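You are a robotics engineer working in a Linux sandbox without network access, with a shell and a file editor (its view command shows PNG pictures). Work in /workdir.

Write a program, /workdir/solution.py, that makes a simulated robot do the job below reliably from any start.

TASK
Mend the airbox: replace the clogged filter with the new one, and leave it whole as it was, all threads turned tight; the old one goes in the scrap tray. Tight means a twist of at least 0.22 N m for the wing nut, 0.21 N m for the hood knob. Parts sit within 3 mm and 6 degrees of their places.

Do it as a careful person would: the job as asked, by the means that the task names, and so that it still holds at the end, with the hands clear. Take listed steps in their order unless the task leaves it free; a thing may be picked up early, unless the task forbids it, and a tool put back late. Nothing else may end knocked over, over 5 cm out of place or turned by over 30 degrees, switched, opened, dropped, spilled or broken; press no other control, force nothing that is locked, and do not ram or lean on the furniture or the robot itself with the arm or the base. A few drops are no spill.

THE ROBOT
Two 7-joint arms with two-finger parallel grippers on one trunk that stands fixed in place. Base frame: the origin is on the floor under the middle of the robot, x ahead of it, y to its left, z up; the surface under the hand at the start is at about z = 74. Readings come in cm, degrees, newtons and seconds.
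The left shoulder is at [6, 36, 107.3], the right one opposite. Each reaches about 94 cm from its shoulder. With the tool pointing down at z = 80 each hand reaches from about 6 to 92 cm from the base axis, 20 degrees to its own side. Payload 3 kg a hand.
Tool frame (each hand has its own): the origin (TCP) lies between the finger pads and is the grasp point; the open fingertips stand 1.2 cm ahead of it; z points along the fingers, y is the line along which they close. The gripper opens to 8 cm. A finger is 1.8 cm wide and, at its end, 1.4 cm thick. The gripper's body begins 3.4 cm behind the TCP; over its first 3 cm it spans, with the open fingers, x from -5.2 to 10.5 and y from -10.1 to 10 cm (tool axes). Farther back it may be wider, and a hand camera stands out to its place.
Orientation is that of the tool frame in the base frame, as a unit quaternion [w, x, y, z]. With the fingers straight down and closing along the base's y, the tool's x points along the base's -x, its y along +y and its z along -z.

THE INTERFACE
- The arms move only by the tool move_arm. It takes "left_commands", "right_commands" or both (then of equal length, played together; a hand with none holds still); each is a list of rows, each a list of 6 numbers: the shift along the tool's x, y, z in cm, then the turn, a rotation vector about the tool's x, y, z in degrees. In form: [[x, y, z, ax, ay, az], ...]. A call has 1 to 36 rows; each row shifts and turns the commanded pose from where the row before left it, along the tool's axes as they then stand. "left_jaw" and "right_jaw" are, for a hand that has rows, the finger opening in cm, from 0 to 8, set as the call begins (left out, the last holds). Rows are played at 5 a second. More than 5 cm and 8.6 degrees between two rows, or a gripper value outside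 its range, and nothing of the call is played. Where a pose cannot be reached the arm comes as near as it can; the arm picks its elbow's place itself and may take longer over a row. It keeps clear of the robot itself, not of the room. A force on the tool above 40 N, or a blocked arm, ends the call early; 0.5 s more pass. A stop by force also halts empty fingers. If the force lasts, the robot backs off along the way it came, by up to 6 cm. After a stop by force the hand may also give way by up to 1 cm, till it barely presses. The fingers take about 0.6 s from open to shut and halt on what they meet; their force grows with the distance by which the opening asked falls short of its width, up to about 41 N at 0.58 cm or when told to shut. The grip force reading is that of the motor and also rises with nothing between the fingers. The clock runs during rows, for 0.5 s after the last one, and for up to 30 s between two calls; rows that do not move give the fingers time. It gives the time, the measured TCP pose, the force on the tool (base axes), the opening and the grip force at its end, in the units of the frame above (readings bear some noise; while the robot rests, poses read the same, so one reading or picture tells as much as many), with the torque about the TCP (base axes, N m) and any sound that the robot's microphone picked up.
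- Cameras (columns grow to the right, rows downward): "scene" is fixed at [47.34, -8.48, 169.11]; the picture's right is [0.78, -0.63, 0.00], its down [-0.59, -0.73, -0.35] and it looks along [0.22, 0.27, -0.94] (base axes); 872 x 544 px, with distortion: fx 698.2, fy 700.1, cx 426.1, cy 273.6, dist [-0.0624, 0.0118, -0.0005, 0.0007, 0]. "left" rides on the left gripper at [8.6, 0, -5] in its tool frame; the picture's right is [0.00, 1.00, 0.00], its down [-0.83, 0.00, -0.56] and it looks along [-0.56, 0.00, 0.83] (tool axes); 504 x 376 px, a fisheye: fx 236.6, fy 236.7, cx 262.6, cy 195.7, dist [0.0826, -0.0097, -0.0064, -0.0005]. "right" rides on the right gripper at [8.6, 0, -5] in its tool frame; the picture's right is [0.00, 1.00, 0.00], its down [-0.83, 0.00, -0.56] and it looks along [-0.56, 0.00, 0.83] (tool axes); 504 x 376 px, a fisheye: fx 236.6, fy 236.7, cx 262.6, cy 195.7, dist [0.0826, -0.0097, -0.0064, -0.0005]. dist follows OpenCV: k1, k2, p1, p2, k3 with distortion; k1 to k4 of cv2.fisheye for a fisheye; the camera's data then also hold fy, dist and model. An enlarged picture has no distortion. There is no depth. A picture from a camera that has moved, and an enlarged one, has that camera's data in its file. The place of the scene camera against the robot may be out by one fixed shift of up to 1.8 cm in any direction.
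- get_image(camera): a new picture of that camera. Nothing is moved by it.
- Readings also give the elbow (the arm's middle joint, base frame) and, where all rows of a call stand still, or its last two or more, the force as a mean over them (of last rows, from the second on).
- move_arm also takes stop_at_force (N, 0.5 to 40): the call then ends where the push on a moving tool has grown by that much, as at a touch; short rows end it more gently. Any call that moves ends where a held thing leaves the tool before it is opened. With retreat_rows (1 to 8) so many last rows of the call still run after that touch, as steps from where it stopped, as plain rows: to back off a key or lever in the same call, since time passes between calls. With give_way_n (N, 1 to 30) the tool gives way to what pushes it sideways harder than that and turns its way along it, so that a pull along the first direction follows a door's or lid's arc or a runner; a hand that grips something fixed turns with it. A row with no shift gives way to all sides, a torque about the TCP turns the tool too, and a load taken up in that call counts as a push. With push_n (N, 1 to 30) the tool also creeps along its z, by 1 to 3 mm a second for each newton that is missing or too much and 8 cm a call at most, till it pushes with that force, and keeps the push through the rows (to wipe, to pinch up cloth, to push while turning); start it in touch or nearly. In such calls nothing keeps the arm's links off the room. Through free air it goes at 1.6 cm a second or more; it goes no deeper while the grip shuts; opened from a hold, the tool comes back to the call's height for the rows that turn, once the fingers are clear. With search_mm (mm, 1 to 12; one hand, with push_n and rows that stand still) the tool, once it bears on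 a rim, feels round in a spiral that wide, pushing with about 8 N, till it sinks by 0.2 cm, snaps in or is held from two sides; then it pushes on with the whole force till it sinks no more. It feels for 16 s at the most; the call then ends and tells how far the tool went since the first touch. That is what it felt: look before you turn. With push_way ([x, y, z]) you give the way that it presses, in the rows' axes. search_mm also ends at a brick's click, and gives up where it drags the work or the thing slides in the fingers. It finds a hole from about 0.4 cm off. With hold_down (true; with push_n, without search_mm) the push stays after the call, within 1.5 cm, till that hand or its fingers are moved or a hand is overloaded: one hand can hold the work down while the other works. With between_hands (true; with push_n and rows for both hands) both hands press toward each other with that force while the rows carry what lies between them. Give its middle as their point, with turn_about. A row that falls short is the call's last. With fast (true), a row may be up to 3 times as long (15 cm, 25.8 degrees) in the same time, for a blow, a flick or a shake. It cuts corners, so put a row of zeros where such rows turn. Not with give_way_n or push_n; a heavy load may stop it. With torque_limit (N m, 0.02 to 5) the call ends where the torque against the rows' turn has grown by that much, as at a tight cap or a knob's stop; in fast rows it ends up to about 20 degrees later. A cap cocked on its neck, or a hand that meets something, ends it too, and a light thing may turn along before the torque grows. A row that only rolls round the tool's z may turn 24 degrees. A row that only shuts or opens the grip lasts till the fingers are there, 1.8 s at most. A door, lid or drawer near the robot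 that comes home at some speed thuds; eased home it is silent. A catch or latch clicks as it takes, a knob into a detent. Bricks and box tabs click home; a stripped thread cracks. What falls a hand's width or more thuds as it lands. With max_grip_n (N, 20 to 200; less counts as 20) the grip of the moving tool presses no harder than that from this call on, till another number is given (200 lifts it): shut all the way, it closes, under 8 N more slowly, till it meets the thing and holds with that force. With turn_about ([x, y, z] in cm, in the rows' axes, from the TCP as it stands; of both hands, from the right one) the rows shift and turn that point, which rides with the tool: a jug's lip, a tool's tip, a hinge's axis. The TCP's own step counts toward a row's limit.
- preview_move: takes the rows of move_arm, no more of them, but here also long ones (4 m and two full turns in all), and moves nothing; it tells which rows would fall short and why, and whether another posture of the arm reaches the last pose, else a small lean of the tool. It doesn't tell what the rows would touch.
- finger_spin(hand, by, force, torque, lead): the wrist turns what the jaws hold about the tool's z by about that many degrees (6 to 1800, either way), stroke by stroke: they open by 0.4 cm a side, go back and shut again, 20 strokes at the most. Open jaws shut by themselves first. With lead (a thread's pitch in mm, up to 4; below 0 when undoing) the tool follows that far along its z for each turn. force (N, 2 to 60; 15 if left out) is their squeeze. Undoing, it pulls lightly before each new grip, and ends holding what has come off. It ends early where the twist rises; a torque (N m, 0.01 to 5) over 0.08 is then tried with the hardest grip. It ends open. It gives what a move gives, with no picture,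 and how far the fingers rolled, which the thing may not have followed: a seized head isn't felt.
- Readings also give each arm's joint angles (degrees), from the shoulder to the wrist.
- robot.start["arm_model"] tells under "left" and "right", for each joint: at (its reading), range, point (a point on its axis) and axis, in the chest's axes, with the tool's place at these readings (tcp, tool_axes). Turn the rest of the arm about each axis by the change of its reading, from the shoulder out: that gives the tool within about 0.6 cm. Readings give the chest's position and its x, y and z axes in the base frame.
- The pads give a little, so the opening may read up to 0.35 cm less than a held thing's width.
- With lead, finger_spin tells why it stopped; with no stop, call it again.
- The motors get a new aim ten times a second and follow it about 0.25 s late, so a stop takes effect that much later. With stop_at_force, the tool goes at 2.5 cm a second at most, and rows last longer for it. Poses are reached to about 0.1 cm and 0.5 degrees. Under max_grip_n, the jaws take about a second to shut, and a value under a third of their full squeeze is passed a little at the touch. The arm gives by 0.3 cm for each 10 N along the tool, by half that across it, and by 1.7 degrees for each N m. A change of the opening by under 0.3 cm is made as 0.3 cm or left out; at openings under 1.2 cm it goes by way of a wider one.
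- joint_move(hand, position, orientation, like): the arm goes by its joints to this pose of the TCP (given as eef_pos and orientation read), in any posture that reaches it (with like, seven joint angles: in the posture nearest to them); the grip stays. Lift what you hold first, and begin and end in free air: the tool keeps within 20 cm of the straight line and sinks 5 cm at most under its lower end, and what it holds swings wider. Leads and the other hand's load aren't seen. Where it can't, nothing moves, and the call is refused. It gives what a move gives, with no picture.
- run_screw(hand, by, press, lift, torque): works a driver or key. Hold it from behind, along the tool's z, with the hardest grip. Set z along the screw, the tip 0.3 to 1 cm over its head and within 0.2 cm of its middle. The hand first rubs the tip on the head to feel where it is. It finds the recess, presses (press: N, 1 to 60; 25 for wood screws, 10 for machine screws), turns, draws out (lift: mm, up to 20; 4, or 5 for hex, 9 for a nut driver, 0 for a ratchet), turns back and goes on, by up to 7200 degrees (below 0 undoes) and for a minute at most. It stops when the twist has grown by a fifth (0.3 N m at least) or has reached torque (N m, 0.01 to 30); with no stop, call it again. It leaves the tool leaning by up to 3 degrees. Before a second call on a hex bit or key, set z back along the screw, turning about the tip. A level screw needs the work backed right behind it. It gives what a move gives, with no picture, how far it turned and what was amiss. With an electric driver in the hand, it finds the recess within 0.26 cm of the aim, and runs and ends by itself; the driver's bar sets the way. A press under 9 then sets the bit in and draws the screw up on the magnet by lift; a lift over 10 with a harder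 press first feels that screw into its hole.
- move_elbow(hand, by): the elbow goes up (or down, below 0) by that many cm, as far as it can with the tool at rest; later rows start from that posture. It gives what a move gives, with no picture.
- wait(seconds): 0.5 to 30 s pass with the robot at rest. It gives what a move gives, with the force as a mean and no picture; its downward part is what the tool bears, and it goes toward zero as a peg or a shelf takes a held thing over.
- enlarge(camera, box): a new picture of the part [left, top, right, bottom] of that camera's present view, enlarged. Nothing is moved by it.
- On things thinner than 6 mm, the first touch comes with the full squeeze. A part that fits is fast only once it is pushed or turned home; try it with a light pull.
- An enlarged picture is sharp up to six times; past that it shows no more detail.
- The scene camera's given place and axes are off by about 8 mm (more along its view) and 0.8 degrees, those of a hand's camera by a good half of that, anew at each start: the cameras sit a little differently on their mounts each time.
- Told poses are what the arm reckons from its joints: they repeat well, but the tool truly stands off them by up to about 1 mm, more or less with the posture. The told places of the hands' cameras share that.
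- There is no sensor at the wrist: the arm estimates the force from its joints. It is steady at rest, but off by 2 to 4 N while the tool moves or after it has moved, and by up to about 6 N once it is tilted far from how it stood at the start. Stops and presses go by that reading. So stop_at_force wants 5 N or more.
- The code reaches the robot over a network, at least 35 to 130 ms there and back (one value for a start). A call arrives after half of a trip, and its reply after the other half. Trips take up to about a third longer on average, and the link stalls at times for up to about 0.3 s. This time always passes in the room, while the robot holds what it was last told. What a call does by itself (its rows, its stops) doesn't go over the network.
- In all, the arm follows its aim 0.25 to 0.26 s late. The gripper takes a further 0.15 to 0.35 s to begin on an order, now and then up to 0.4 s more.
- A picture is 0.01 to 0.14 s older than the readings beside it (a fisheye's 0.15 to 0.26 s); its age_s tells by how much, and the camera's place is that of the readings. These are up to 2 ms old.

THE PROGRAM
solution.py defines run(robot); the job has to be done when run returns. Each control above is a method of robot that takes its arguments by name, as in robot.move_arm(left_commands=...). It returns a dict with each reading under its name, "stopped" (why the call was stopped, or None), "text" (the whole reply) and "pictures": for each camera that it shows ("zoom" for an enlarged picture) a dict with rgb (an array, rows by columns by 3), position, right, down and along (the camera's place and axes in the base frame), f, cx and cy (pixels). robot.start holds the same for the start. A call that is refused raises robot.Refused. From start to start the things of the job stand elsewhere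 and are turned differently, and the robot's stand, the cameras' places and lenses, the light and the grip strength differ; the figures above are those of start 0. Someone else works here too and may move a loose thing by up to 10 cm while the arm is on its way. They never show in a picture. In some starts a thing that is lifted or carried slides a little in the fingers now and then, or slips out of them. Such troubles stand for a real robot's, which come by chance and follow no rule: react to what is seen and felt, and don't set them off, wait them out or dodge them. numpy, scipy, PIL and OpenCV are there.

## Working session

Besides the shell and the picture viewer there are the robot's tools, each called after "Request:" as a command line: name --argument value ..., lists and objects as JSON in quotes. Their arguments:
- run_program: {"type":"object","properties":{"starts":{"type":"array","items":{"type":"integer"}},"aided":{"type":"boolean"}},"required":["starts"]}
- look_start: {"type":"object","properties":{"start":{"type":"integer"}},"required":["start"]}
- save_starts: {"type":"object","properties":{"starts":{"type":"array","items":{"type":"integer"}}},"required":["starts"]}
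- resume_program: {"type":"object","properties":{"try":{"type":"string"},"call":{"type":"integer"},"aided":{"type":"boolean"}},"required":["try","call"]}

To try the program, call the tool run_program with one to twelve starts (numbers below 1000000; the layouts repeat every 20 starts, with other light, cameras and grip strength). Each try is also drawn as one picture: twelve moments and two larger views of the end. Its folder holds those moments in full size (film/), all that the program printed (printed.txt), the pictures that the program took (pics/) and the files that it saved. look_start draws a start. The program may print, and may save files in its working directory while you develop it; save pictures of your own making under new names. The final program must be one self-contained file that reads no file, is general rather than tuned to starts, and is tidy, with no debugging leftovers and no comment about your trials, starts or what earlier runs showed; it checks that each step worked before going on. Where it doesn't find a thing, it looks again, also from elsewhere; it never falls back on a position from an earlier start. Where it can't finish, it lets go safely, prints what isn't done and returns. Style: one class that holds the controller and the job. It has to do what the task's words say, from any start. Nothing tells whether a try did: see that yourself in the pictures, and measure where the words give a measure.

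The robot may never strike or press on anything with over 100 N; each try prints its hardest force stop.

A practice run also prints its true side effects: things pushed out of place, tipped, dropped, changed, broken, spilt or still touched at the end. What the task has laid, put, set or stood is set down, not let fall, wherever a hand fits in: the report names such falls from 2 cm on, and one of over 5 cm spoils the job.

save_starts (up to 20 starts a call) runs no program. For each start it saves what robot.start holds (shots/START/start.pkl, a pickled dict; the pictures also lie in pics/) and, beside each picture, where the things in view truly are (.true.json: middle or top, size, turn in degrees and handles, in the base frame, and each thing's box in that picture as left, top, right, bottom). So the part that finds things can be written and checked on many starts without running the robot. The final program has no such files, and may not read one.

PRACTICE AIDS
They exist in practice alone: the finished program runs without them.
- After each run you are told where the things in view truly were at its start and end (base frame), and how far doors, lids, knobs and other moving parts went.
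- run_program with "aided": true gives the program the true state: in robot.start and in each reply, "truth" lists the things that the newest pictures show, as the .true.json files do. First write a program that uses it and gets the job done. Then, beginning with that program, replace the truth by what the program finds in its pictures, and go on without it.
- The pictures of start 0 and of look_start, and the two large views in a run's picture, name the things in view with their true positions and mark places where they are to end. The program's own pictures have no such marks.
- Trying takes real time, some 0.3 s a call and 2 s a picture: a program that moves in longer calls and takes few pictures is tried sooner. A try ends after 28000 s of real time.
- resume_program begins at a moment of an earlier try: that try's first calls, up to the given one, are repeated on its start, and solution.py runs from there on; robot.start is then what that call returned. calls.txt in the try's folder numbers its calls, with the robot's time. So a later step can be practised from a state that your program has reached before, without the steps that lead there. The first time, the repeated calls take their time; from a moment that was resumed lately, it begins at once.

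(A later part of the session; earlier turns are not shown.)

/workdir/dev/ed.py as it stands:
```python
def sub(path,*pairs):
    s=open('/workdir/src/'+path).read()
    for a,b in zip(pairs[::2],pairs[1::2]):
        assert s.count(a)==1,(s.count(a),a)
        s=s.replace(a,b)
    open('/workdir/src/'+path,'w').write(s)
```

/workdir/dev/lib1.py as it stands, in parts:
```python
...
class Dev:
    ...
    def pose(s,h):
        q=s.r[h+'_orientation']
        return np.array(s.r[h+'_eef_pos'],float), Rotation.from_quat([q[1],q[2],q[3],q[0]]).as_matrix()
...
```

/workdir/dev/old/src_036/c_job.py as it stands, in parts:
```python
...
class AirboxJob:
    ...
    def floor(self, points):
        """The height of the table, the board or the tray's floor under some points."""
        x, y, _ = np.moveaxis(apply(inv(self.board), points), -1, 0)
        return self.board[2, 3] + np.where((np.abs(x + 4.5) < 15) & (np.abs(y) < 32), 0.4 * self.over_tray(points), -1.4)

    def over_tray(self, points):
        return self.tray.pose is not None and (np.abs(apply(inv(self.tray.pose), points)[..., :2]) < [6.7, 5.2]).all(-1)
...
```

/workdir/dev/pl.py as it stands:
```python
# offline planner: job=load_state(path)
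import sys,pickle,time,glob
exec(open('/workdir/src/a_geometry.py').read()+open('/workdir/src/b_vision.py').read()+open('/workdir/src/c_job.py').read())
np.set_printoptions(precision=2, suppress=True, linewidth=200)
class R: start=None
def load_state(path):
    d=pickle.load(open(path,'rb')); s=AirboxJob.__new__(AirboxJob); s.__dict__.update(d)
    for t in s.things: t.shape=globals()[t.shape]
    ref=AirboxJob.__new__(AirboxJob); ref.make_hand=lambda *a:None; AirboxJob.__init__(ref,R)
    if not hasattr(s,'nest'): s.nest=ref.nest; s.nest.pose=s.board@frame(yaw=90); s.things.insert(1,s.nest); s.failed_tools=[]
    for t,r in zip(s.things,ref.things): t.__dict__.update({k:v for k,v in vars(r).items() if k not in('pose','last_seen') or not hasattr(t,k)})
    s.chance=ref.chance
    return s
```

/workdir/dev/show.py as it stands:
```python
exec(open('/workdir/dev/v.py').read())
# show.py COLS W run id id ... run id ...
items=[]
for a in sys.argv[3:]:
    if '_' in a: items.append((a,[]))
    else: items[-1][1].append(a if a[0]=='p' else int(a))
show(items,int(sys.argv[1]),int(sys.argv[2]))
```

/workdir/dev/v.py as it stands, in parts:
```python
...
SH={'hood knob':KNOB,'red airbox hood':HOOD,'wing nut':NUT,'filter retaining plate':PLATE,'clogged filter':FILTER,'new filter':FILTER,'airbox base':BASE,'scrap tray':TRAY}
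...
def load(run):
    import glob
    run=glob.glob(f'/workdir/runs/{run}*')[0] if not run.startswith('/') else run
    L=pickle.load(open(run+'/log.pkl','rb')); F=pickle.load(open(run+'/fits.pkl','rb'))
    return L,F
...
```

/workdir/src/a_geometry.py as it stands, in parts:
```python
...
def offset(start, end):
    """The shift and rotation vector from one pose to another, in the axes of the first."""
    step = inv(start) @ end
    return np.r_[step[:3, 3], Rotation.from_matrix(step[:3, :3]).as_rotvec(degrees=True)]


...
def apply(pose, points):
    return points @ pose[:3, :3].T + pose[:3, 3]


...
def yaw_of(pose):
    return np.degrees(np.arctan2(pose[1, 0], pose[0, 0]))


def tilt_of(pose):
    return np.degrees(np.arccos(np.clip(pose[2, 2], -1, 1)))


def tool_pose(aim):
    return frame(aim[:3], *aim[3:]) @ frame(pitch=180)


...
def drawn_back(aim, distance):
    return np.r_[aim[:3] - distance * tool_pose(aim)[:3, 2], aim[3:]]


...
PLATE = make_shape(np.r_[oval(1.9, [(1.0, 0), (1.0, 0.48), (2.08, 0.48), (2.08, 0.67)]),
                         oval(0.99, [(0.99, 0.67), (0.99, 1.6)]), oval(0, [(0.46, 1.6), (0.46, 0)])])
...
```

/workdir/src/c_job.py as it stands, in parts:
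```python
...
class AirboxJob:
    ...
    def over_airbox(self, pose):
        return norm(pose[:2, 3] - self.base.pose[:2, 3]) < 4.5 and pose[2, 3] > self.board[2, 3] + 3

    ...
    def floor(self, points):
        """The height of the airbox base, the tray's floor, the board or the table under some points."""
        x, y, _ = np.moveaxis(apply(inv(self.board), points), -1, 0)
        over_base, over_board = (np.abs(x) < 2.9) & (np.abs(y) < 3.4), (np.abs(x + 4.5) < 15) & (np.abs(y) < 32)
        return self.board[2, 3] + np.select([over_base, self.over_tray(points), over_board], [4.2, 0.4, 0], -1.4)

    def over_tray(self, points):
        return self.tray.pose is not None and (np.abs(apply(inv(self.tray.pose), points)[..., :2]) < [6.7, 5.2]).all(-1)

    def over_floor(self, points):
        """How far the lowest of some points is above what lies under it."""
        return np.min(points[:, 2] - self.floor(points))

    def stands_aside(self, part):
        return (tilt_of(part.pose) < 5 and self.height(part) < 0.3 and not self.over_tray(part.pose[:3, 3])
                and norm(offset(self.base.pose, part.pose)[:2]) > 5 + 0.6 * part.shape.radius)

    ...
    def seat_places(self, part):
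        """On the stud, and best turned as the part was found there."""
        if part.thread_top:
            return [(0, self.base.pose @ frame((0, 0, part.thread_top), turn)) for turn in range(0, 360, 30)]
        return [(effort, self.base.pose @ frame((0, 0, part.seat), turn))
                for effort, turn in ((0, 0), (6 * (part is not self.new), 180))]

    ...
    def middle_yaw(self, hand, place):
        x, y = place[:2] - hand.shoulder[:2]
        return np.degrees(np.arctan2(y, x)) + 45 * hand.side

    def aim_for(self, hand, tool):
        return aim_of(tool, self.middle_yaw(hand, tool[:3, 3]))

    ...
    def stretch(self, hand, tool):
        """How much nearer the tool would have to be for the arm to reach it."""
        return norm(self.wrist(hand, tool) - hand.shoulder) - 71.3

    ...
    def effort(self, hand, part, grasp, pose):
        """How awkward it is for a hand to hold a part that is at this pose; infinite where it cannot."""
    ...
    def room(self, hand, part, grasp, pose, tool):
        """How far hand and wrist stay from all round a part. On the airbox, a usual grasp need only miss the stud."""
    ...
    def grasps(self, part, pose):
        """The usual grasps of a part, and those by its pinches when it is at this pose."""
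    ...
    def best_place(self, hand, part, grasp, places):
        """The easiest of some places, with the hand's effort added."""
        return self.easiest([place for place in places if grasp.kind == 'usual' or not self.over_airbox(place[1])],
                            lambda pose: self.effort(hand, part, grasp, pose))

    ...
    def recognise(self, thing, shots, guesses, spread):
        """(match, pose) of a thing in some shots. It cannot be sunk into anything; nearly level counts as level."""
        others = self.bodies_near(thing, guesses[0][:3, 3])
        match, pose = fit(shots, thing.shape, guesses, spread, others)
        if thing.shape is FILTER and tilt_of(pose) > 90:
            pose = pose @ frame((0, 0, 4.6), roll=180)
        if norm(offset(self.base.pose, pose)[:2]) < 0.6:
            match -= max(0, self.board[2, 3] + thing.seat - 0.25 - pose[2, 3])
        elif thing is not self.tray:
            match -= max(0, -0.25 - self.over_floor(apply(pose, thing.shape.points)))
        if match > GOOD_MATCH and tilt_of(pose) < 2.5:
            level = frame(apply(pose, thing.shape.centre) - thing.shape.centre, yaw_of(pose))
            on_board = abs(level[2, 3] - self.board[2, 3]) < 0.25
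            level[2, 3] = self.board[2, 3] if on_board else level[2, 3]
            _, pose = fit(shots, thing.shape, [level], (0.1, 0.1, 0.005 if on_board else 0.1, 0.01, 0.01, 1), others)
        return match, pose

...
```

```bash
cd /workdir; python3 - <<'E'
exec(open('/workdir/dev/v.py').read())
L,F=load('038_start58')
ids=[i for i,e in enumerate(L) if 'likely' in e['tag']]
print(ids)
for i,f in enumerate(F):
    if f['shape']=='PLATE' and norm(apply(f['pose'],PLATE.centre)[:2]-[50.4,0.7])<3 and i<900: print(i,f['shots'],'%.2f'%f['match'],apply(f['pose'],PLATE.centre),'%.0f'%tilt_of(f['pose']))
print(L[-1]['truth']['filter retaining plate'])
E
grep -n "STEP 9" runs/038_start58/dev.txt | head -3; grep -n "fit#" runs/038_start58/dev.txt | awk -F: '$1>1' | sed -n '1,1p'
```

```text
[12, 16, 42, 46, 50, 54, 58, 63, 70, 74, 76, 80, 82, 86, 139, 144, 151, 160, 167, 174, 194, 199, 206, 213, 222, 231, 249, 254, 261, 268, 277, 284, 302, 307, 314, 321, 330, 337, 353, 358, 363, 370, 379, 386, 406, 411, 418, 425, 434, 441, 463, 468, 475, 482, 491, 498, 516, 521, 530, 537, 544, 551, 569, 574, 581, 588, 597, 604, 620, 625, 632, 639, 648, 655, 671, 676, 683, 692, 703, 710, 726, 731, 738, 745, 754, 761, 779, 784, 791, 798, 807, 814, 830, 835, 842, 849, 858, 865, 885, 890, 899, 908, 919, 926]
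489 [140] 0.65 [50.46  0.77 76.18] 3
490 [140] 0.47 [52.09  1.03 77.55] 89
491 [140] 0.88 [50.44  0.8  76.44] 178
492 [140] 0.78 [50.43  0.82 76.57] 4
493 [140] 0.35 [52.95  1.22 78.06] 82
494 [140] 0.86 [50.43  0.82 76.6 ] 177
495 [140] 0.47 [50.39  0.82 77.2 ] 3
496 [140] 0.37 [52.73  1.24 79.58] 82
497 [140] 0.65 [50.4   0.86 77.07] 175
516 [143] 0.31 [51.8   2.74 76.1 ] 0
518 [143] 0.33 [51.69  2.   76.43] 180
521 [143] 0.30 [51.67  2.01 76.87] 177
524 [143] 0.26 [51.72  2.78 78.45] 179
525 [145] 0.60 [50.65  0.6  76.15] 4
526 [145] 0.32 [52.19  1.25 77.55] 90
527 [145] 0.80 [50.47  0.63 76.41] 178
528 [145] 0.64 [50.58  0.63 76.29] 6
529 [145] 0.40 [50.24  0.95 77.96] 103
530 [145] 0.78 [50.44  0.64 76.47] 178
531 [145] 0.49 [49.59  1.13 78.2 ] 6
532 [145] 0.45 [49.52  1.27 79.23] 101
533 [145] 0.63 [50.02  0.73 77.34] 175
534 [149, 150] 0.75 [50.5   0.7  76.52] 178
535 [149, 150] 0.76 [50.5   0.7  76.51] 178
536 [149, 150] 0.45 [50.51  0.63 76.35] 3
537 [149, 150] 0.16 [51.34  1.68 77.54] 93
538 [149, 150] 0.77 [50.5  0.7 76.5] 178
539 [149, 150] 0.64 [50.51  0.7  76.64] 2
540 [149, 150] 0.22 [50.69  0.77 77.29] 68
541 [149, 150] 0.77 [50.5   0.7  76.51] 177
542 [149, 150] 0.62 [50.51  0.69 76.66] 1
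543 [149, 150] 0.20 [50.99  1.38 79.69] 65
544 [149, 150] 0.52 [50.51  0.74 76.69] 174
572 [152] 0.73 [50.52  0.9  76.13] 4
573 [152] 0.24 [52.15  0.56 77.55] 82
574 [152] 0.78 [50.48  0.7  76.43] 178
575 [152] 0.74 [50.47  0.71 76.53] 4
576 [152] 0.38 [52.53  1.72 78.33] 78
577 [152] 0.78 [50.44  0.58 76.7 ] 179
578 [152] 0.63 [50.36  0.29 77.52] 7
579 [152] 0.44 [52.11  2.   79.98] 104
580 [152] 0.69 [50.35  0.15 77.63] 175
581 [156, 157] 0.76 [50.52  0.71 76.47] 177
582 [156, 157] 0.75 [50.52  0.71 76.48] 177
583 [156, 157] 0.48 [50.54  0.65 76.35] 3
584 [156, 157] 0.14 [51.55  1.35 77.63] 91
585 [156, 157] 0.75 [50.53  0.71 76.46] 177
586 [156, 157] 0.59 [50.53  0.71 76.6 ] 2
587 [156, 157] 0.18 [51.5   0.7  78.93] 72
588 [156, 157] 0.75 [50.53  0.71 76.47] 177
589 [156, 157] 0.59 [50.53  0.71 76.6 ] 1
590 [156, 157] 0.21 [51.6   1.28 79.27] 93
591 [156, 157] 0.44 [50.54  0.79 76.77] 172
594 [153] 0.35 [51.76  2.84 76.41] 180
595 [153] 0.30 [51.61  2.7  76.4 ] 18
597 [153] 0.34 [51.74  2.65 76.7 ] 178
598 [153] 0.32 [51.71  2.23 77.65] 15
600 [153] 0.31 [51.68  2.   77.97] 179
630 [161] 0.59 [50.75  0.8  76.14] 4
631 [161] 0.44 [50.52  0.44 77.54] 92
632 [161] 0.79 [50.53  0.62 76.42] 179
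633 [161] 0.64 [50.55  0.61 76.56] 2
634 [161] 0.42 [52.42  1.77 78.6 ] 66
635 [161] 0.77 [50.44  0.53 76.61] 179
636 [161] 0.53 [49.72 -0.59 78.41] 6
637 [161] 0.39 [51.49  1.96 80.09] 97
638 [161] 0.65 [49.92  0.06 77.65] 175
639 [165, 166] 0.76 [50.53  0.71 76.48] 178
640 [165, 166] 0.76 [50.53  0.71 76.49] 177
641 [165, 166] 0.48 [50.54  0.64 76.27] 4
642 [165, 166] 0.25 [50.58  0.81 77.6 ] 81
643 [165, 166] 0.77 [50.53  0.71 76.47] 177
644 [165, 166] 0.62 [50.54  0.7  76.62] 2
645 [165, 166] 0.28 [50.71  0.76 77.26] 72
646 [165, 166] 0.77 [50.53  0.71 76.48] 177
647 [165, 166] 0.60 [50.54  0.7  76.64] 1
648 [165, 166] 0.20 [51.06  1.31 80.78] 68
649 [165, 166] 0.57 [50.53  0.74 76.62] 175
677 [168] 0.64 [50.24  0.47 76.09] 1
678 [168] 0.59 [50.24  0.46 76.1 ] 0
679 [168] 0.30 [52.74  0.68 77.53] 88
680 [168] 0.75 [50.2   0.81 76.4 ] 179
681 [168] 0.66 [50.22  0.68 76.37] 0
682 [168] 0.64 [50.22  0.68 76.38] 0
683 [168] 0.34 [52.21  1.06 77.89] 87
684 [168] 0.75 [50.2   0.86 76.47] 178
685 [168] 0.64 [50.17  1.63 77.63] 3
686 [168] 0.27 [52.15  1.7  79.08] 89
687 [168] 0.66 [50.14  1.72 77.56] 176
688 [172, 173] 0.77 [50.51  0.69 76.43] 177
689 [172, 173] 0.78 [50.51  0.69 76.43] 177
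690 [172, 173] 0.51 [50.53  0.64 76.39] 2
691 [172, 173] 0.12 [51.56  1.84 77.61] 86
692 [172, 173] 0.77 [50.51  0.69 76.43] 177
693 [172, 173] 0.60 [50.52  0.68 76.57] 1
694 [172, 173] 0.23 [51.46  2.02 79.02] 91
695 [172, 173] 0.78 [50.51  0.69 76.44] 177
696 [172, 173] 0.60 [50.52  0.71 76.58] 1
697 [172, 173] 0.21 [51.19  1.96 80.2 ] 99
698 [172, 173] 0.31 [50.62  0.79 77.11] 166
726 [175] 0.64 [50.4   0.3  76.11] 3
727 [175] 0.20 [52.21  1.29 77.54] 88
728 [175] 0.80 [50.21  0.65 76.42] 178
729 [179, 180] 0.77 [50.49  0.71 76.5 ] 177
730 [179, 180] 0.77 [50.49  0.71 76.5 ] 177
731 [179, 180] 0.45 [50.5   0.64 76.32] 3
732 [179, 180] 0.17 [51.5   1.19 77.58] 93
733 [179, 180] 0.77 [50.49  0.71 76.5 ] 178
734 [179, 180] 0.64 [50.5   0.71 76.64] 1
735 [179, 180] 0.16 [51.3   1.54 78.89] 67
736 [179, 180] 0.77 [50.49  0.71 76.5 ] 177
737 [179, 180] 0.62 [50.5   0.73 76.65] 1
738 [179, 180] 0.18 [51.46  1.49 80.48] 75
739 [179, 180] 0.38 [50.5   0.85 76.92] 171
788 [195] 0.64 [50.47  0.76 76.18] 3
789 [195] 0.32 [52.39  1.36 77.54] 90
790 [195] 0.87 [50.45  0.8  76.44] 178
791 [195] 0.78 [50.44  0.82 76.6 ] 3
792 [195] 0.41 [53.07  0.88 78.12] 83
793 [195] 0.81 [50.44  0.82 76.6 ] 176
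794 [195] 0.70 [50.42  0.83 77.15] 6
795 [195] 0.36 [52.77  1.13 79.59] 82
796 [195] 0.65 [50.4   0.86 77.21] 172
809 [197] 0.29 [51.7   3.2  76.67] 3
810 [197] 0.30 [51.3   3.42 78.12] 93
811 [197] 0.29 [51.72  2.17 76.93] 179
813 [197] 0.32 [51.36  3.   79.7 ] 89
814 [197] 0.24 [51.68  2.19 78.32] 179
824 [200] 0.60 [50.69  0.63 76.15] 4
825 [200] 0.31 [52.25  1.2  77.56] 90
826 [200] 0.79 [50.5   0.66 76.42] 178
827 [200] 0.69 [50.51  0.66 76.51] 3
828 [200] 0.21 [51.88  1.26 78.22] 114
829 [200] 0.80 [50.47  0.66 76.47] 178
830 [200] 0.33 [50.    0.76 77.73] 7
831 [200] 0.31 [51.11  1.51 79.55] 87
832 [200] 0.63 [50.06  0.75 77.33] 175
833 [204, 205] 0.74 [50.51  0.73 76.51] 178
834 [204, 205] 0.76 [50.51  0.73 76.51] 177
835 [204, 205] 0.46 [50.53  0.67 76.4 ] 2
836 [204, 205] 0.20 [50.61  0.87 77.64] 82
837 [204, 205] 0.77 [50.51  0.73 76.49] 177
838 [204, 205] 0.64 [50.51  0.72 76.63] 2
839 [204, 205] 0.23 [50.72  0.77 77.34] 68
840 [204, 205] 0.77 [50.51  0.73 76.5 ] 177
841 [204, 205] 0.62 [50.51  0.72 76.65] 2
842 [204, 205] 0.21 [51.    1.43 79.69] 65
843 [204, 205] 0.33 [50.59  0.75 76.93] 172
871 [207] 0.63 [50.25  0.47 76.09] 2
872 [207] 0.58 [50.26  0.44 76.1 ] 0
873 [207] 0.28 [52.75  0.53 77.54] 89
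874 [207] 0.75 [50.21  0.8  76.4 ] 179
875 [207] 0.54 [50.2   0.98 76.45] 4
876 [207] 0.31 [52.45  1.43 77.81] 92
877 [207] 0.74 [50.21  0.85 76.45] 178
878 [207] 0.66 [50.19  1.66 77.66] 3
879 [207] 0.34 [52.42  1.63 79.11] 86
880 [207] 0.69 [50.16  1.76 77.64] 177
881 [211, 212] 0.75 [50.53  0.71 76.49] 177
882 [211, 212] 0.74 [50.53  0.71 76.49] 177
883 [211, 212] 0.47 [50.55  0.65 76.39] 2
884 [211, 212] 0.18 [51.4   1.82 77.62] 92
885 [211, 212] 0.75 [50.53  0.71 76.48] 178
886 [211, 212] 0.60 [50.53  0.71 76.61] 2
887 [211, 212] 0.20 [51.44  1.92 79.07] 92
888 [211, 212] 0.75 [50.53  0.71 76.49] 177
889 [211, 212] 0.58 [50.54  0.71 76.63] 1
890 [211, 212] 0.21 [51.51  2.01 80.59] 93
891 [211, 212] 0.32 [50.76  1.32 78.86] 168
{'name': 'filter retaining plate', 'centre': [50.4, 0.7, 76.2], 'size': [7.4, 4.2, 1.6], 'yaw': -73.0, 'tilt': 177, 'foot_top_z': [75.3, 77.1]}
660:[617 1281s 1466r] STEP 9 fit the retaining plate
671:[639 1325s 1506r] STEP 9 fit the retaining plate
985:[790 1742s 2171r] STEP 9 fit the retaining plate
2:      fit#0 sight_hood HOOD [1] m 0.86 [54.95  5.12 79.55] yaw 90.4 tilt 0.1
```

```bash
cd /workdir; python3 - <<'E'
exec(open('/workdir/dev/ed.py').read())
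sub('c_job.py',
'''        """The height of the airbox base, the tray's floor, the board or the table under some points."""
        x, y, _ = np.moveaxis(apply(inv(self.board), points), -1, 0)
        over_base, over_board = (np.abs(x) < 2.9) & (np.abs(y) < 3.4), (np.abs(x + 4.5) < 15) & (np.abs(y) < 32)
        return self.board[2, 3] + np.select([over_base, self.over_tray(points), over_board], [4.2, 0.4, 0], -1.4)
''','''        """The height of the table, the board or the tray's floor under some points."""
        x, y, _ = np.moveaxis(apply(inv(self.board), points), -1, 0)
        over_board = (np.abs(x + 4.5) < 15) & (np.abs(y) < 32)
        return self.board[2, 3] + np.where(over_board, 0.4 * self.over_tray(points), -1.4)
''',
'''        if norm(offset(self.base.pose, pose)[:2]) < 0.6:
            match -= max(0, self.board[2, 3] + thing.seat - 0.25 - pose[2, 3])
        elif thing is not self.tray:
            match -= max(0, -0.25 - self.over_floor(apply(pose, thing.shape.points)))
''','''        if thing.seat:
            match -= max(0, self.sunk(thing, pose) - 0.25)
''',
'''    def stands_aside(self, part):
''','''    def sunk(self, part, pose):
        """How deep a part at this pose would reach into what it rests on."""
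        if norm(offset(self.base.pose, pose)[:2]) < 0.6:
            return self.board[2, 3] + part.seat - pose[2, 3]
        if self.over_airbox(pose):
            x, y, z = apply(inv(self.base.pose) @ pose, part.shape.points).T
            return np.max(self.hood.seat - z[(np.abs(x) < 3.4) & (np.abs(y) < 2.9)], initial=0)
        return -self.over_floor(apply(pose, part.shape.hull))

    def stands_aside(self, part):
''')
E
cat > /tmp/t.py <<'E'
exec(open('/workdir/dev/pl.py').read())
for st in ('0472','0608'):
    s=load_state(f'/workdir/runs/038_start57/state_{st}.pkl'); p=s.new
    print([(t.name,(t.pose[:3,3]-s.board[:3,3]).round(1),round(yaw_of(t.pose))) for t in s.things[3:]])
    for g in s.grasps(p,p.pose):
        if g.kind!='usual': continue
        for h in s.hands:
            tool=p.pose@g.pose; aim=s.aim_for(h,tool)
            print(h.name,aim,'mid %.0f'%s.middle_yaw(h,aim),'e %.1f'%s.effort(h,p,g,p.pose),'room %.1f %.1f'%tuple(s.room(h,p,g,p.pose,t) for t in (tool,tool_pose(drawn_back(aim,5)))),'str %.1f'%s.stretch(h,tool),'seat %.1f'%s.best_place(h,p,g,s.seat_places(p))[0])
E
python3 /tmp/t.py
```

```text
[('hood knob', array([-10.6,   0.1,  -0. ]), -176), ('hood', array([-11.6, -20. ,  -0. ]), 0), ('wing nut', array([-11.5,  10.1,  -0. ]), 6), ('retaining plate', array([-11.3,  20.1,  -0. ]), -180), ('old filter', array([ 2.4, 21.6,  0.4]), -180), ('new filter', array([  8.7, -26. ,  -0. ]), 95)]
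right [ 63.7  -22.22  79.17  95.07 -25.    -0.  ] mid 58 e inf room -8.4 -4.2 str -20.6 seat 1.6
left [  63.7   -22.22   79.17 -264.93  -25.     -0.  ] mid -90 e inf room -8.4 -4.2 str 9.6 seat 1.6
right [ 63.7  -22.22  79.17  95.07  -0.    -0.  ] mid 58 e inf room -6.8 -1.8 str -20.2 seat inf
left [  63.7   -22.22   79.17 -264.93   -0.     -0.  ] mid -90 e inf room -6.8 -1.8 str 2.2 seat inf
right [ 63.7  -22.22  79.17  95.07 -40.    -0.  ] mid 58 e inf room -9.4 -6.2 str -19.9 seat 3.5
left [  63.7   -22.22   79.17 -264.93  -40.     -0.  ] mid -90 e inf room -9.4 -6.2 str 14.2 seat 3.0
right [ 63.49 -19.83  79.17 -84.93 -25.     0.  ] mid 61 e inf room -6.5 -1.6 str -17.5 seat 1.6
left [ 63.49 -19.83  79.17 -84.93 -25.     0.  ] mid -89 e inf room -6.5 -1.6 str -4.9 seat 1.6
right [ 63.49 -19.83  79.17 -84.93   0.     0.  ] mid 61 e inf room -6.4 -1.4 str -19.8 seat inf
left [ 63.49 -19.83  79.17 -84.93   0.     0.  ] mid -89 e inf room -6.4 -1.4 str 0.4 seat inf
right [ 63.49 -19.83  79.17 -84.93 -40.     0.  ] mid 61 e inf room -7.4 -3.0 str -15.3 seat 3.5
left [ 63.49 -19.83  79.17 -84.93 -40.     0.  ] mid -89 e inf room -7.4 -3.0 str -6.8 seat 3.0
[('hood knob', array([-10.6,   0.1,  -0. ]), -176), ('hood', array([-11.6, -20. ,  -0. ]), 0), ('wing nut', array([-11.5,  10.1,  -0. ]), 6), ('retaining plate', array([-11.3,  20.1,  -0. ]), -180), ('old filter', array([ 2.4, 21.6,  0.4]), -180), ('new filter', array([ -0.1, -25. ,  -0. ]), 30)]
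right [ 53.75 -20.71  79.16  29.98 -25.04   0.12] mid 63 e inf room -0.8 1.7 str -35.3 seat 1.5
left [ 53.75 -20.71  79.16  29.98 -25.04   0.12] mid -95 e inf room -0.8 1.7 str -6.3 seat 1.5
right [ 53.75 -20.71  79.16  30.03  -0.04   0.11] mid 63 e inf room -0.6 2.1 str -29.3 seat inf
left [ 53.75 -20.71  79.16  30.03  -0.04   0.11] mid -95 e inf room -0.6 2.1 str -5.5 seat inf
right [ 53.75 -20.71  79.16  29.94 -40.04   0.14] mid 63 e inf room -1.7 0.6 str -36.3 seat 3.5
left [ 53.75 -20.71  79.16  29.94 -40.04   0.14] mid -95 e inf room -1.7 0.6 str -6.0 seat 3.0
right [ 55.83 -19.5   79.16 210.08 -24.96  -0.12] mid 63 e inf room 2.6 3.0 str -17.9 seat 1.5
left [  55.83  -19.5    79.16 -149.92  -24.96   -0.12] mid -93 e inf room 2.6 3.0 str -2.6 seat 1.5
right [ 55.83 -19.5   79.16 210.03   0.04  -0.11] mid 63 e inf room 1.0 3.0 str -27.0 seat inf
left [  55.83  -19.5    79.16 -149.97    0.04   -0.11] mid -93 e inf room 1.0 3.0 str -5.1 seat inf
right [ 55.83 -19.5   79.16 210.12 -39.96  -0.14] mid 63 e inf room 0.7 -1.3 str -12.2 seat 3.5
left [  55.83  -19.5    79.16 -149.88  -39.96   -0.14] mid -93 e inf room 0.7 -1.3 str -0.6 seat 3.0
```

```bash
cd /workdir; python3 - <<'E'
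import json,glob,numpy as np
np.set_printoptions(precision=1,suppress=True)
for n in sorted(int(d.split('/')[-1]) for d in glob.glob('shots/*')):
    T={}
    for f in glob.glob(f'shots/{n}/pics/*.true.json'):
        for t in json.load(open(f))['things']:
            if 'centre' in t: T[t['name']]=t
    b=np.array(T['red airbox hood']['centre'])*[1,1,0]
    print(n,b[:2],*[f"| {k[:12]} {np.array(t['centre'])-b} {t['yaw']} {t['size'] if 'leaf' in k else ''}" for k,t in T.items() if k in('new filter','airbox leaflet')],[ (k,(np.array(t['centre'])-b)[:2]) for k,t in T.items() if k not in('new filter','airbox leaflet','red airbox hood','hood knob','airbox base','airbox board','scrap tray')])
E
grep -h -o "airbox leaflet middle [^;]*" runs/*/*.txt | sort | uniq | head
```

```text
0 [65. 10.] | new filter [ -5.8 -17.3  77.7] -41.0  []
1 [ 50. -10.] | new filter [  5.6 -20.3  77.7] -164.0  | airbox leafl [23.  -1.4 87.3] -89.0 [42.0, 19.3, 26.5] []
2 [70. -5.] | new filter [ -5.4 -20.8  77.7] 70.0  []
3 [70.  5.] | new filter [ -0.5 -13.9  77.7] -30.0  []
4 [70.  5.] | new filter [  7.3 -12.9  77.7] 151.0  []
5 [ 60. -10.] | new filter [  5.3 -12.   77.7] -179.0  []
6 [ 70. -10.] | new filter [ -0.2 -15.5  77.7] -80.0  []
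7 [50. -5.] | new filter [  3.6 -26.2  77.7] 12.0  | airbox leafl [26.7  3.6 87.3] -86.0 [42.0, 19.3, 26.5] []
8 [ 70. -10.] | new filter [ -4.2 -18.   77.7] -125.0  []
9 [50. -5.] | new filter [ -4.3 -19.7  77.7] -34.0  | airbox leafl [25.6  1.1 87.3] -85.0 [42.0, 19.3, 26.5] []
10 [60. 10.] | new filter [  8.5 -17.7  77.7] 99.0  []
11 [65. -5.] | new filter [ -0.6 -21.3  77.7] 124.0  []
12 [70.  5.] | new filter [ -3.5 -20.   77.7] 91.0  []
13 [70.  0.] | new filter [  1.9 -23.2  77.7] -97.0  []
14 [60. 10.] | new filter [ -2.7 -16.4  77.7] 12.0  []
15 [65.  5.] | new filter [  4.4 -12.9  77.7] 66.0  | airbox leafl [25.7 10.1 87.3] -88.0 [42.0, 19.3, 26.5] []
16 [65.  0.] | new filter [ -5.  -15.2  77.7] -34.0  []
17 [55.  5.] | new filter [  8.6 -26.1  77.7] 95.0  | airbox leafl [27.2  4.8 87.3] -91.0 [42.0, 19.3, 26.5] []
18 [55.  5.] | new filter [  1.  -15.7  77.7] 103.0  []
19 [ 50. -10.] | new filter [  9.  -10.8  77.7] 75.0  | airbox leafl [26.3  1.6 87.3] -90.0 [42.0, 19.3, 26.5] []
100 [65. 10.] | new filter [ -5.8 -17.3  77.7] -41.0  []
101 [ 50. -10.] | new filter [  5.6 -20.3  77.7] -164.0  | airbox leafl [23.  -1.4 87.3] -89.0 [42.0, 19.3, 26.5] []
102 [70. -5.] | new filter [ -5.4 -20.8  77.7] 70.0  []
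103 [70.  5.] | new filter [ -0.5 -13.9  77.7] -30.0  []
104 [70.  5.] | new filter [  7.3 -12.9  77.7] 151.0  []
105 [ 60. -10.] | new filter [  5.3 -12.   77.7] -179.0  []
106 [ 70. -10.] | new filter [ -0.2 -15.5  77.7] -80.0  []
107 [50. -5.] | new filter [  3.6 -26.2  77.7] 12.0  | airbox leafl [26.7  3.6 87.3] -86.0 [42.0, 19.3, 26.5] []
108 [ 70. -10.] | new filter [ -4.2 -18.   77.7] -125.0  []
109 [50. -5.] | new filter [ -4.3 -19.7  77.7] -33.0  | airbox leafl [25.6  1.1 87.3] -85.0 [42.0, 19.3, 26.5] []
110 [60. 10.] | new filter [  8.5 -17.7  77.7] 99.0  | airbox leafl [23.9  3.7 87.3] -88.0 [42.0, 19.3, 26.5] []
111 [65. -5.] | new filter [ -0.6 -21.3  77.7] 124.0  []
112 [70.  5.] | new filter [ -3.5 -20.   77.7] 91.0  []
113 [70.  0.] | new filter [  1.9 -23.2  77.7] -97.0  []
114 [60. 10.] | new filter [ -2.7 -16.4  77.7] 12.0  []
115 [65.  5.] | new filter [  4.4 -12.9  77.7] 66.0  | airbox leafl [25.7 10.1 87.3] -88.0 [42.0, 19.3, 26.5] []
116 [65.  0.] | new filter [ -5.  -15.2  77.7] -34.0  []
117 [55.  5.] | new filter [  8.6 -26.1  77.7] 95.0  | airbox leafl [27.2  4.8 87.3] -91.0 [42.0, 19.3, 26.5] []
118 [55.  5.] | new filter [  1.  -15.7  77.7] 103.0  | airbox leafl [23.6  0.3 87.3] -86.0 [42.0, 19.3, 26.5] []
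119 [ 50. -10.] | new filter [  9.  -10.8  77.7] 75.0  | airbox leafl [26.3  1.6 87.3] -90.0 [42.0, 19.3, 26.5] []
```

```bash
cd /workdir; python3 - <<'E'
exec(open('/workdir/dev/v.py').read())
import glob
seen={}
for d in sorted(glob.glob('/workdir/runs/03[3-8]_start*')):
    try: L=pickle.load(open(d+'/log.pkl','rb'))
    except Exception: continue
    n=int(d.split('start')[1])%20
    if n in seen or not L: continue
    T=L[min(20,len(L)-1)]['truth']
    if 'airbox leaflet' not in T: continue
    b=np.array(T['airbox base']['centre'])*[1,1,0]; t=T['airbox leaflet']; seen[n]=1
    print(n,b[:2],np.array(t['centre'])-b,t['size'],t['yaw'],t['tilt'],t['foot_top_z'],[(k,(np.array(t['centre'])-b).round(1).tolist(),t['size']) for k,t in T.items() if k not in SH and k not in('airbox leaflet','airbox board')])
E
python3 dev/show.py 3 560 038_start57 p0 p12 p16 038_start58 p0 p12 p16; cp /tmp/m.png /tmp/m1.png
```

```text
1 [ 50. -10.] [23.  -1.4 87.3] [42.0, 19.3, 26.5] -89.0 0 [74.0, 100.5] []
2 [70. -5.] [25.9  0.8 87.3] [42.0, 19.3, 26.5] -100.0 0 [74.0, 100.5] []
3 [70.  5.] [28.2 -1.1 87.3] [42.0, 19.3, 26.5] -88.0 0 [74.0, 100.5] []
4 [70.  5.] [27.4 -1.  87.3] [42.0, 19.3, 26.5] -88.0 0 [74.0, 100.5] []
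5 [ 60. -10.] [27.1  4.6 87.3] [42.0, 19.3, 26.5] -87.0 0 [74.0, 100.5] []
6 [ 70. -10.] [25.3  1.2 87.3] [42.0, 19.3, 26.5] -96.0 0 [74.0, 100.5] []
7 [50. -5.] [26.7  3.6 87.3] [42.0, 19.3, 26.5] -86.0 0 [74.0, 100.5] []
8 [ 70. -10.] [27.   6.2 87.3] [42.0, 19.3, 26.5] -88.0 0 [74.0, 100.5] []
9 [50. -5.] [25.6  1.1 87.3] [42.0, 19.3, 26.5] -85.0 0 [74.0, 100.5] []
10 [60. 10.] [23.9  3.6 87.3] [42.0, 19.3, 26.5] -88.0 0 [74.0, 100.5] [('spark plug packet', [-7.0, -72.5, 75.0], [7.5, 2.2, 2.0])]
11 [65. -5.] [23.1  1.2 87.3] [42.0, 19.3, 26.5] -92.0 0 [74.0, 100.5] []
12 [70.  5.] [24.8  3.3 87.3] [42.0, 19.3, 26.5] -97.0 0 [74.0, 100.5] []
13 [70.  0.] [26.1  4.3 87.3] [42.0, 19.3, 26.5] -86.0 0 [74.0, 100.5] []
14 [60. 10.] [26.9 -0.6 87.3] [42.0, 19.3, 26.5] -98.0 0 [74.0, 100.5] [('spark plug packet', [-7.0, -72.5, 75.0], [7.5, 2.2, 2.0])]
15 [65.  5.] [25.7 10.1 87.3] [42.0, 19.3, 26.5] -88.0 0 [74.0, 100.5] [('spark plug packet', [-7.0, -72.5, 75.0], [7.5, 2.2, 2.0])]
16 [65.  0.] [25.   0.5 87.3] [42.0, 19.3, 26.5] -83.0 0 [74.0, 100.5] []
17 [55.  5.] [27.2  4.8 87.3] [42.0, 19.3, 26.5] -91.0 0 [74.0, 100.5] [('spark plug packet', [-7.0, -72.5, 75.0], [7.5, 2.2, 2.0])]
18 [55.  5.] [23.6  0.3 87.3] [42.0, 19.3, 26.5] -86.0 0 [74.0, 100.5] [('spark plug packet', [-7.0, -72.5, 75.0], [7.5, 2.2, 2.0])]
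19 [ 50. -10.] [26.3  1.6 87.3] [42.0, 19.3, 26.5] -90.0 0 [74.0, 100.5] []
0 [65. 10.] [28.4  1.3 87.3] [42.0, 19.3, 26.5] -80.0 0 [74.0, 100.5] [('spark plug packet', [-7.0, -72.5, 75.0], [7.5, 2.2, 2.0])]
```

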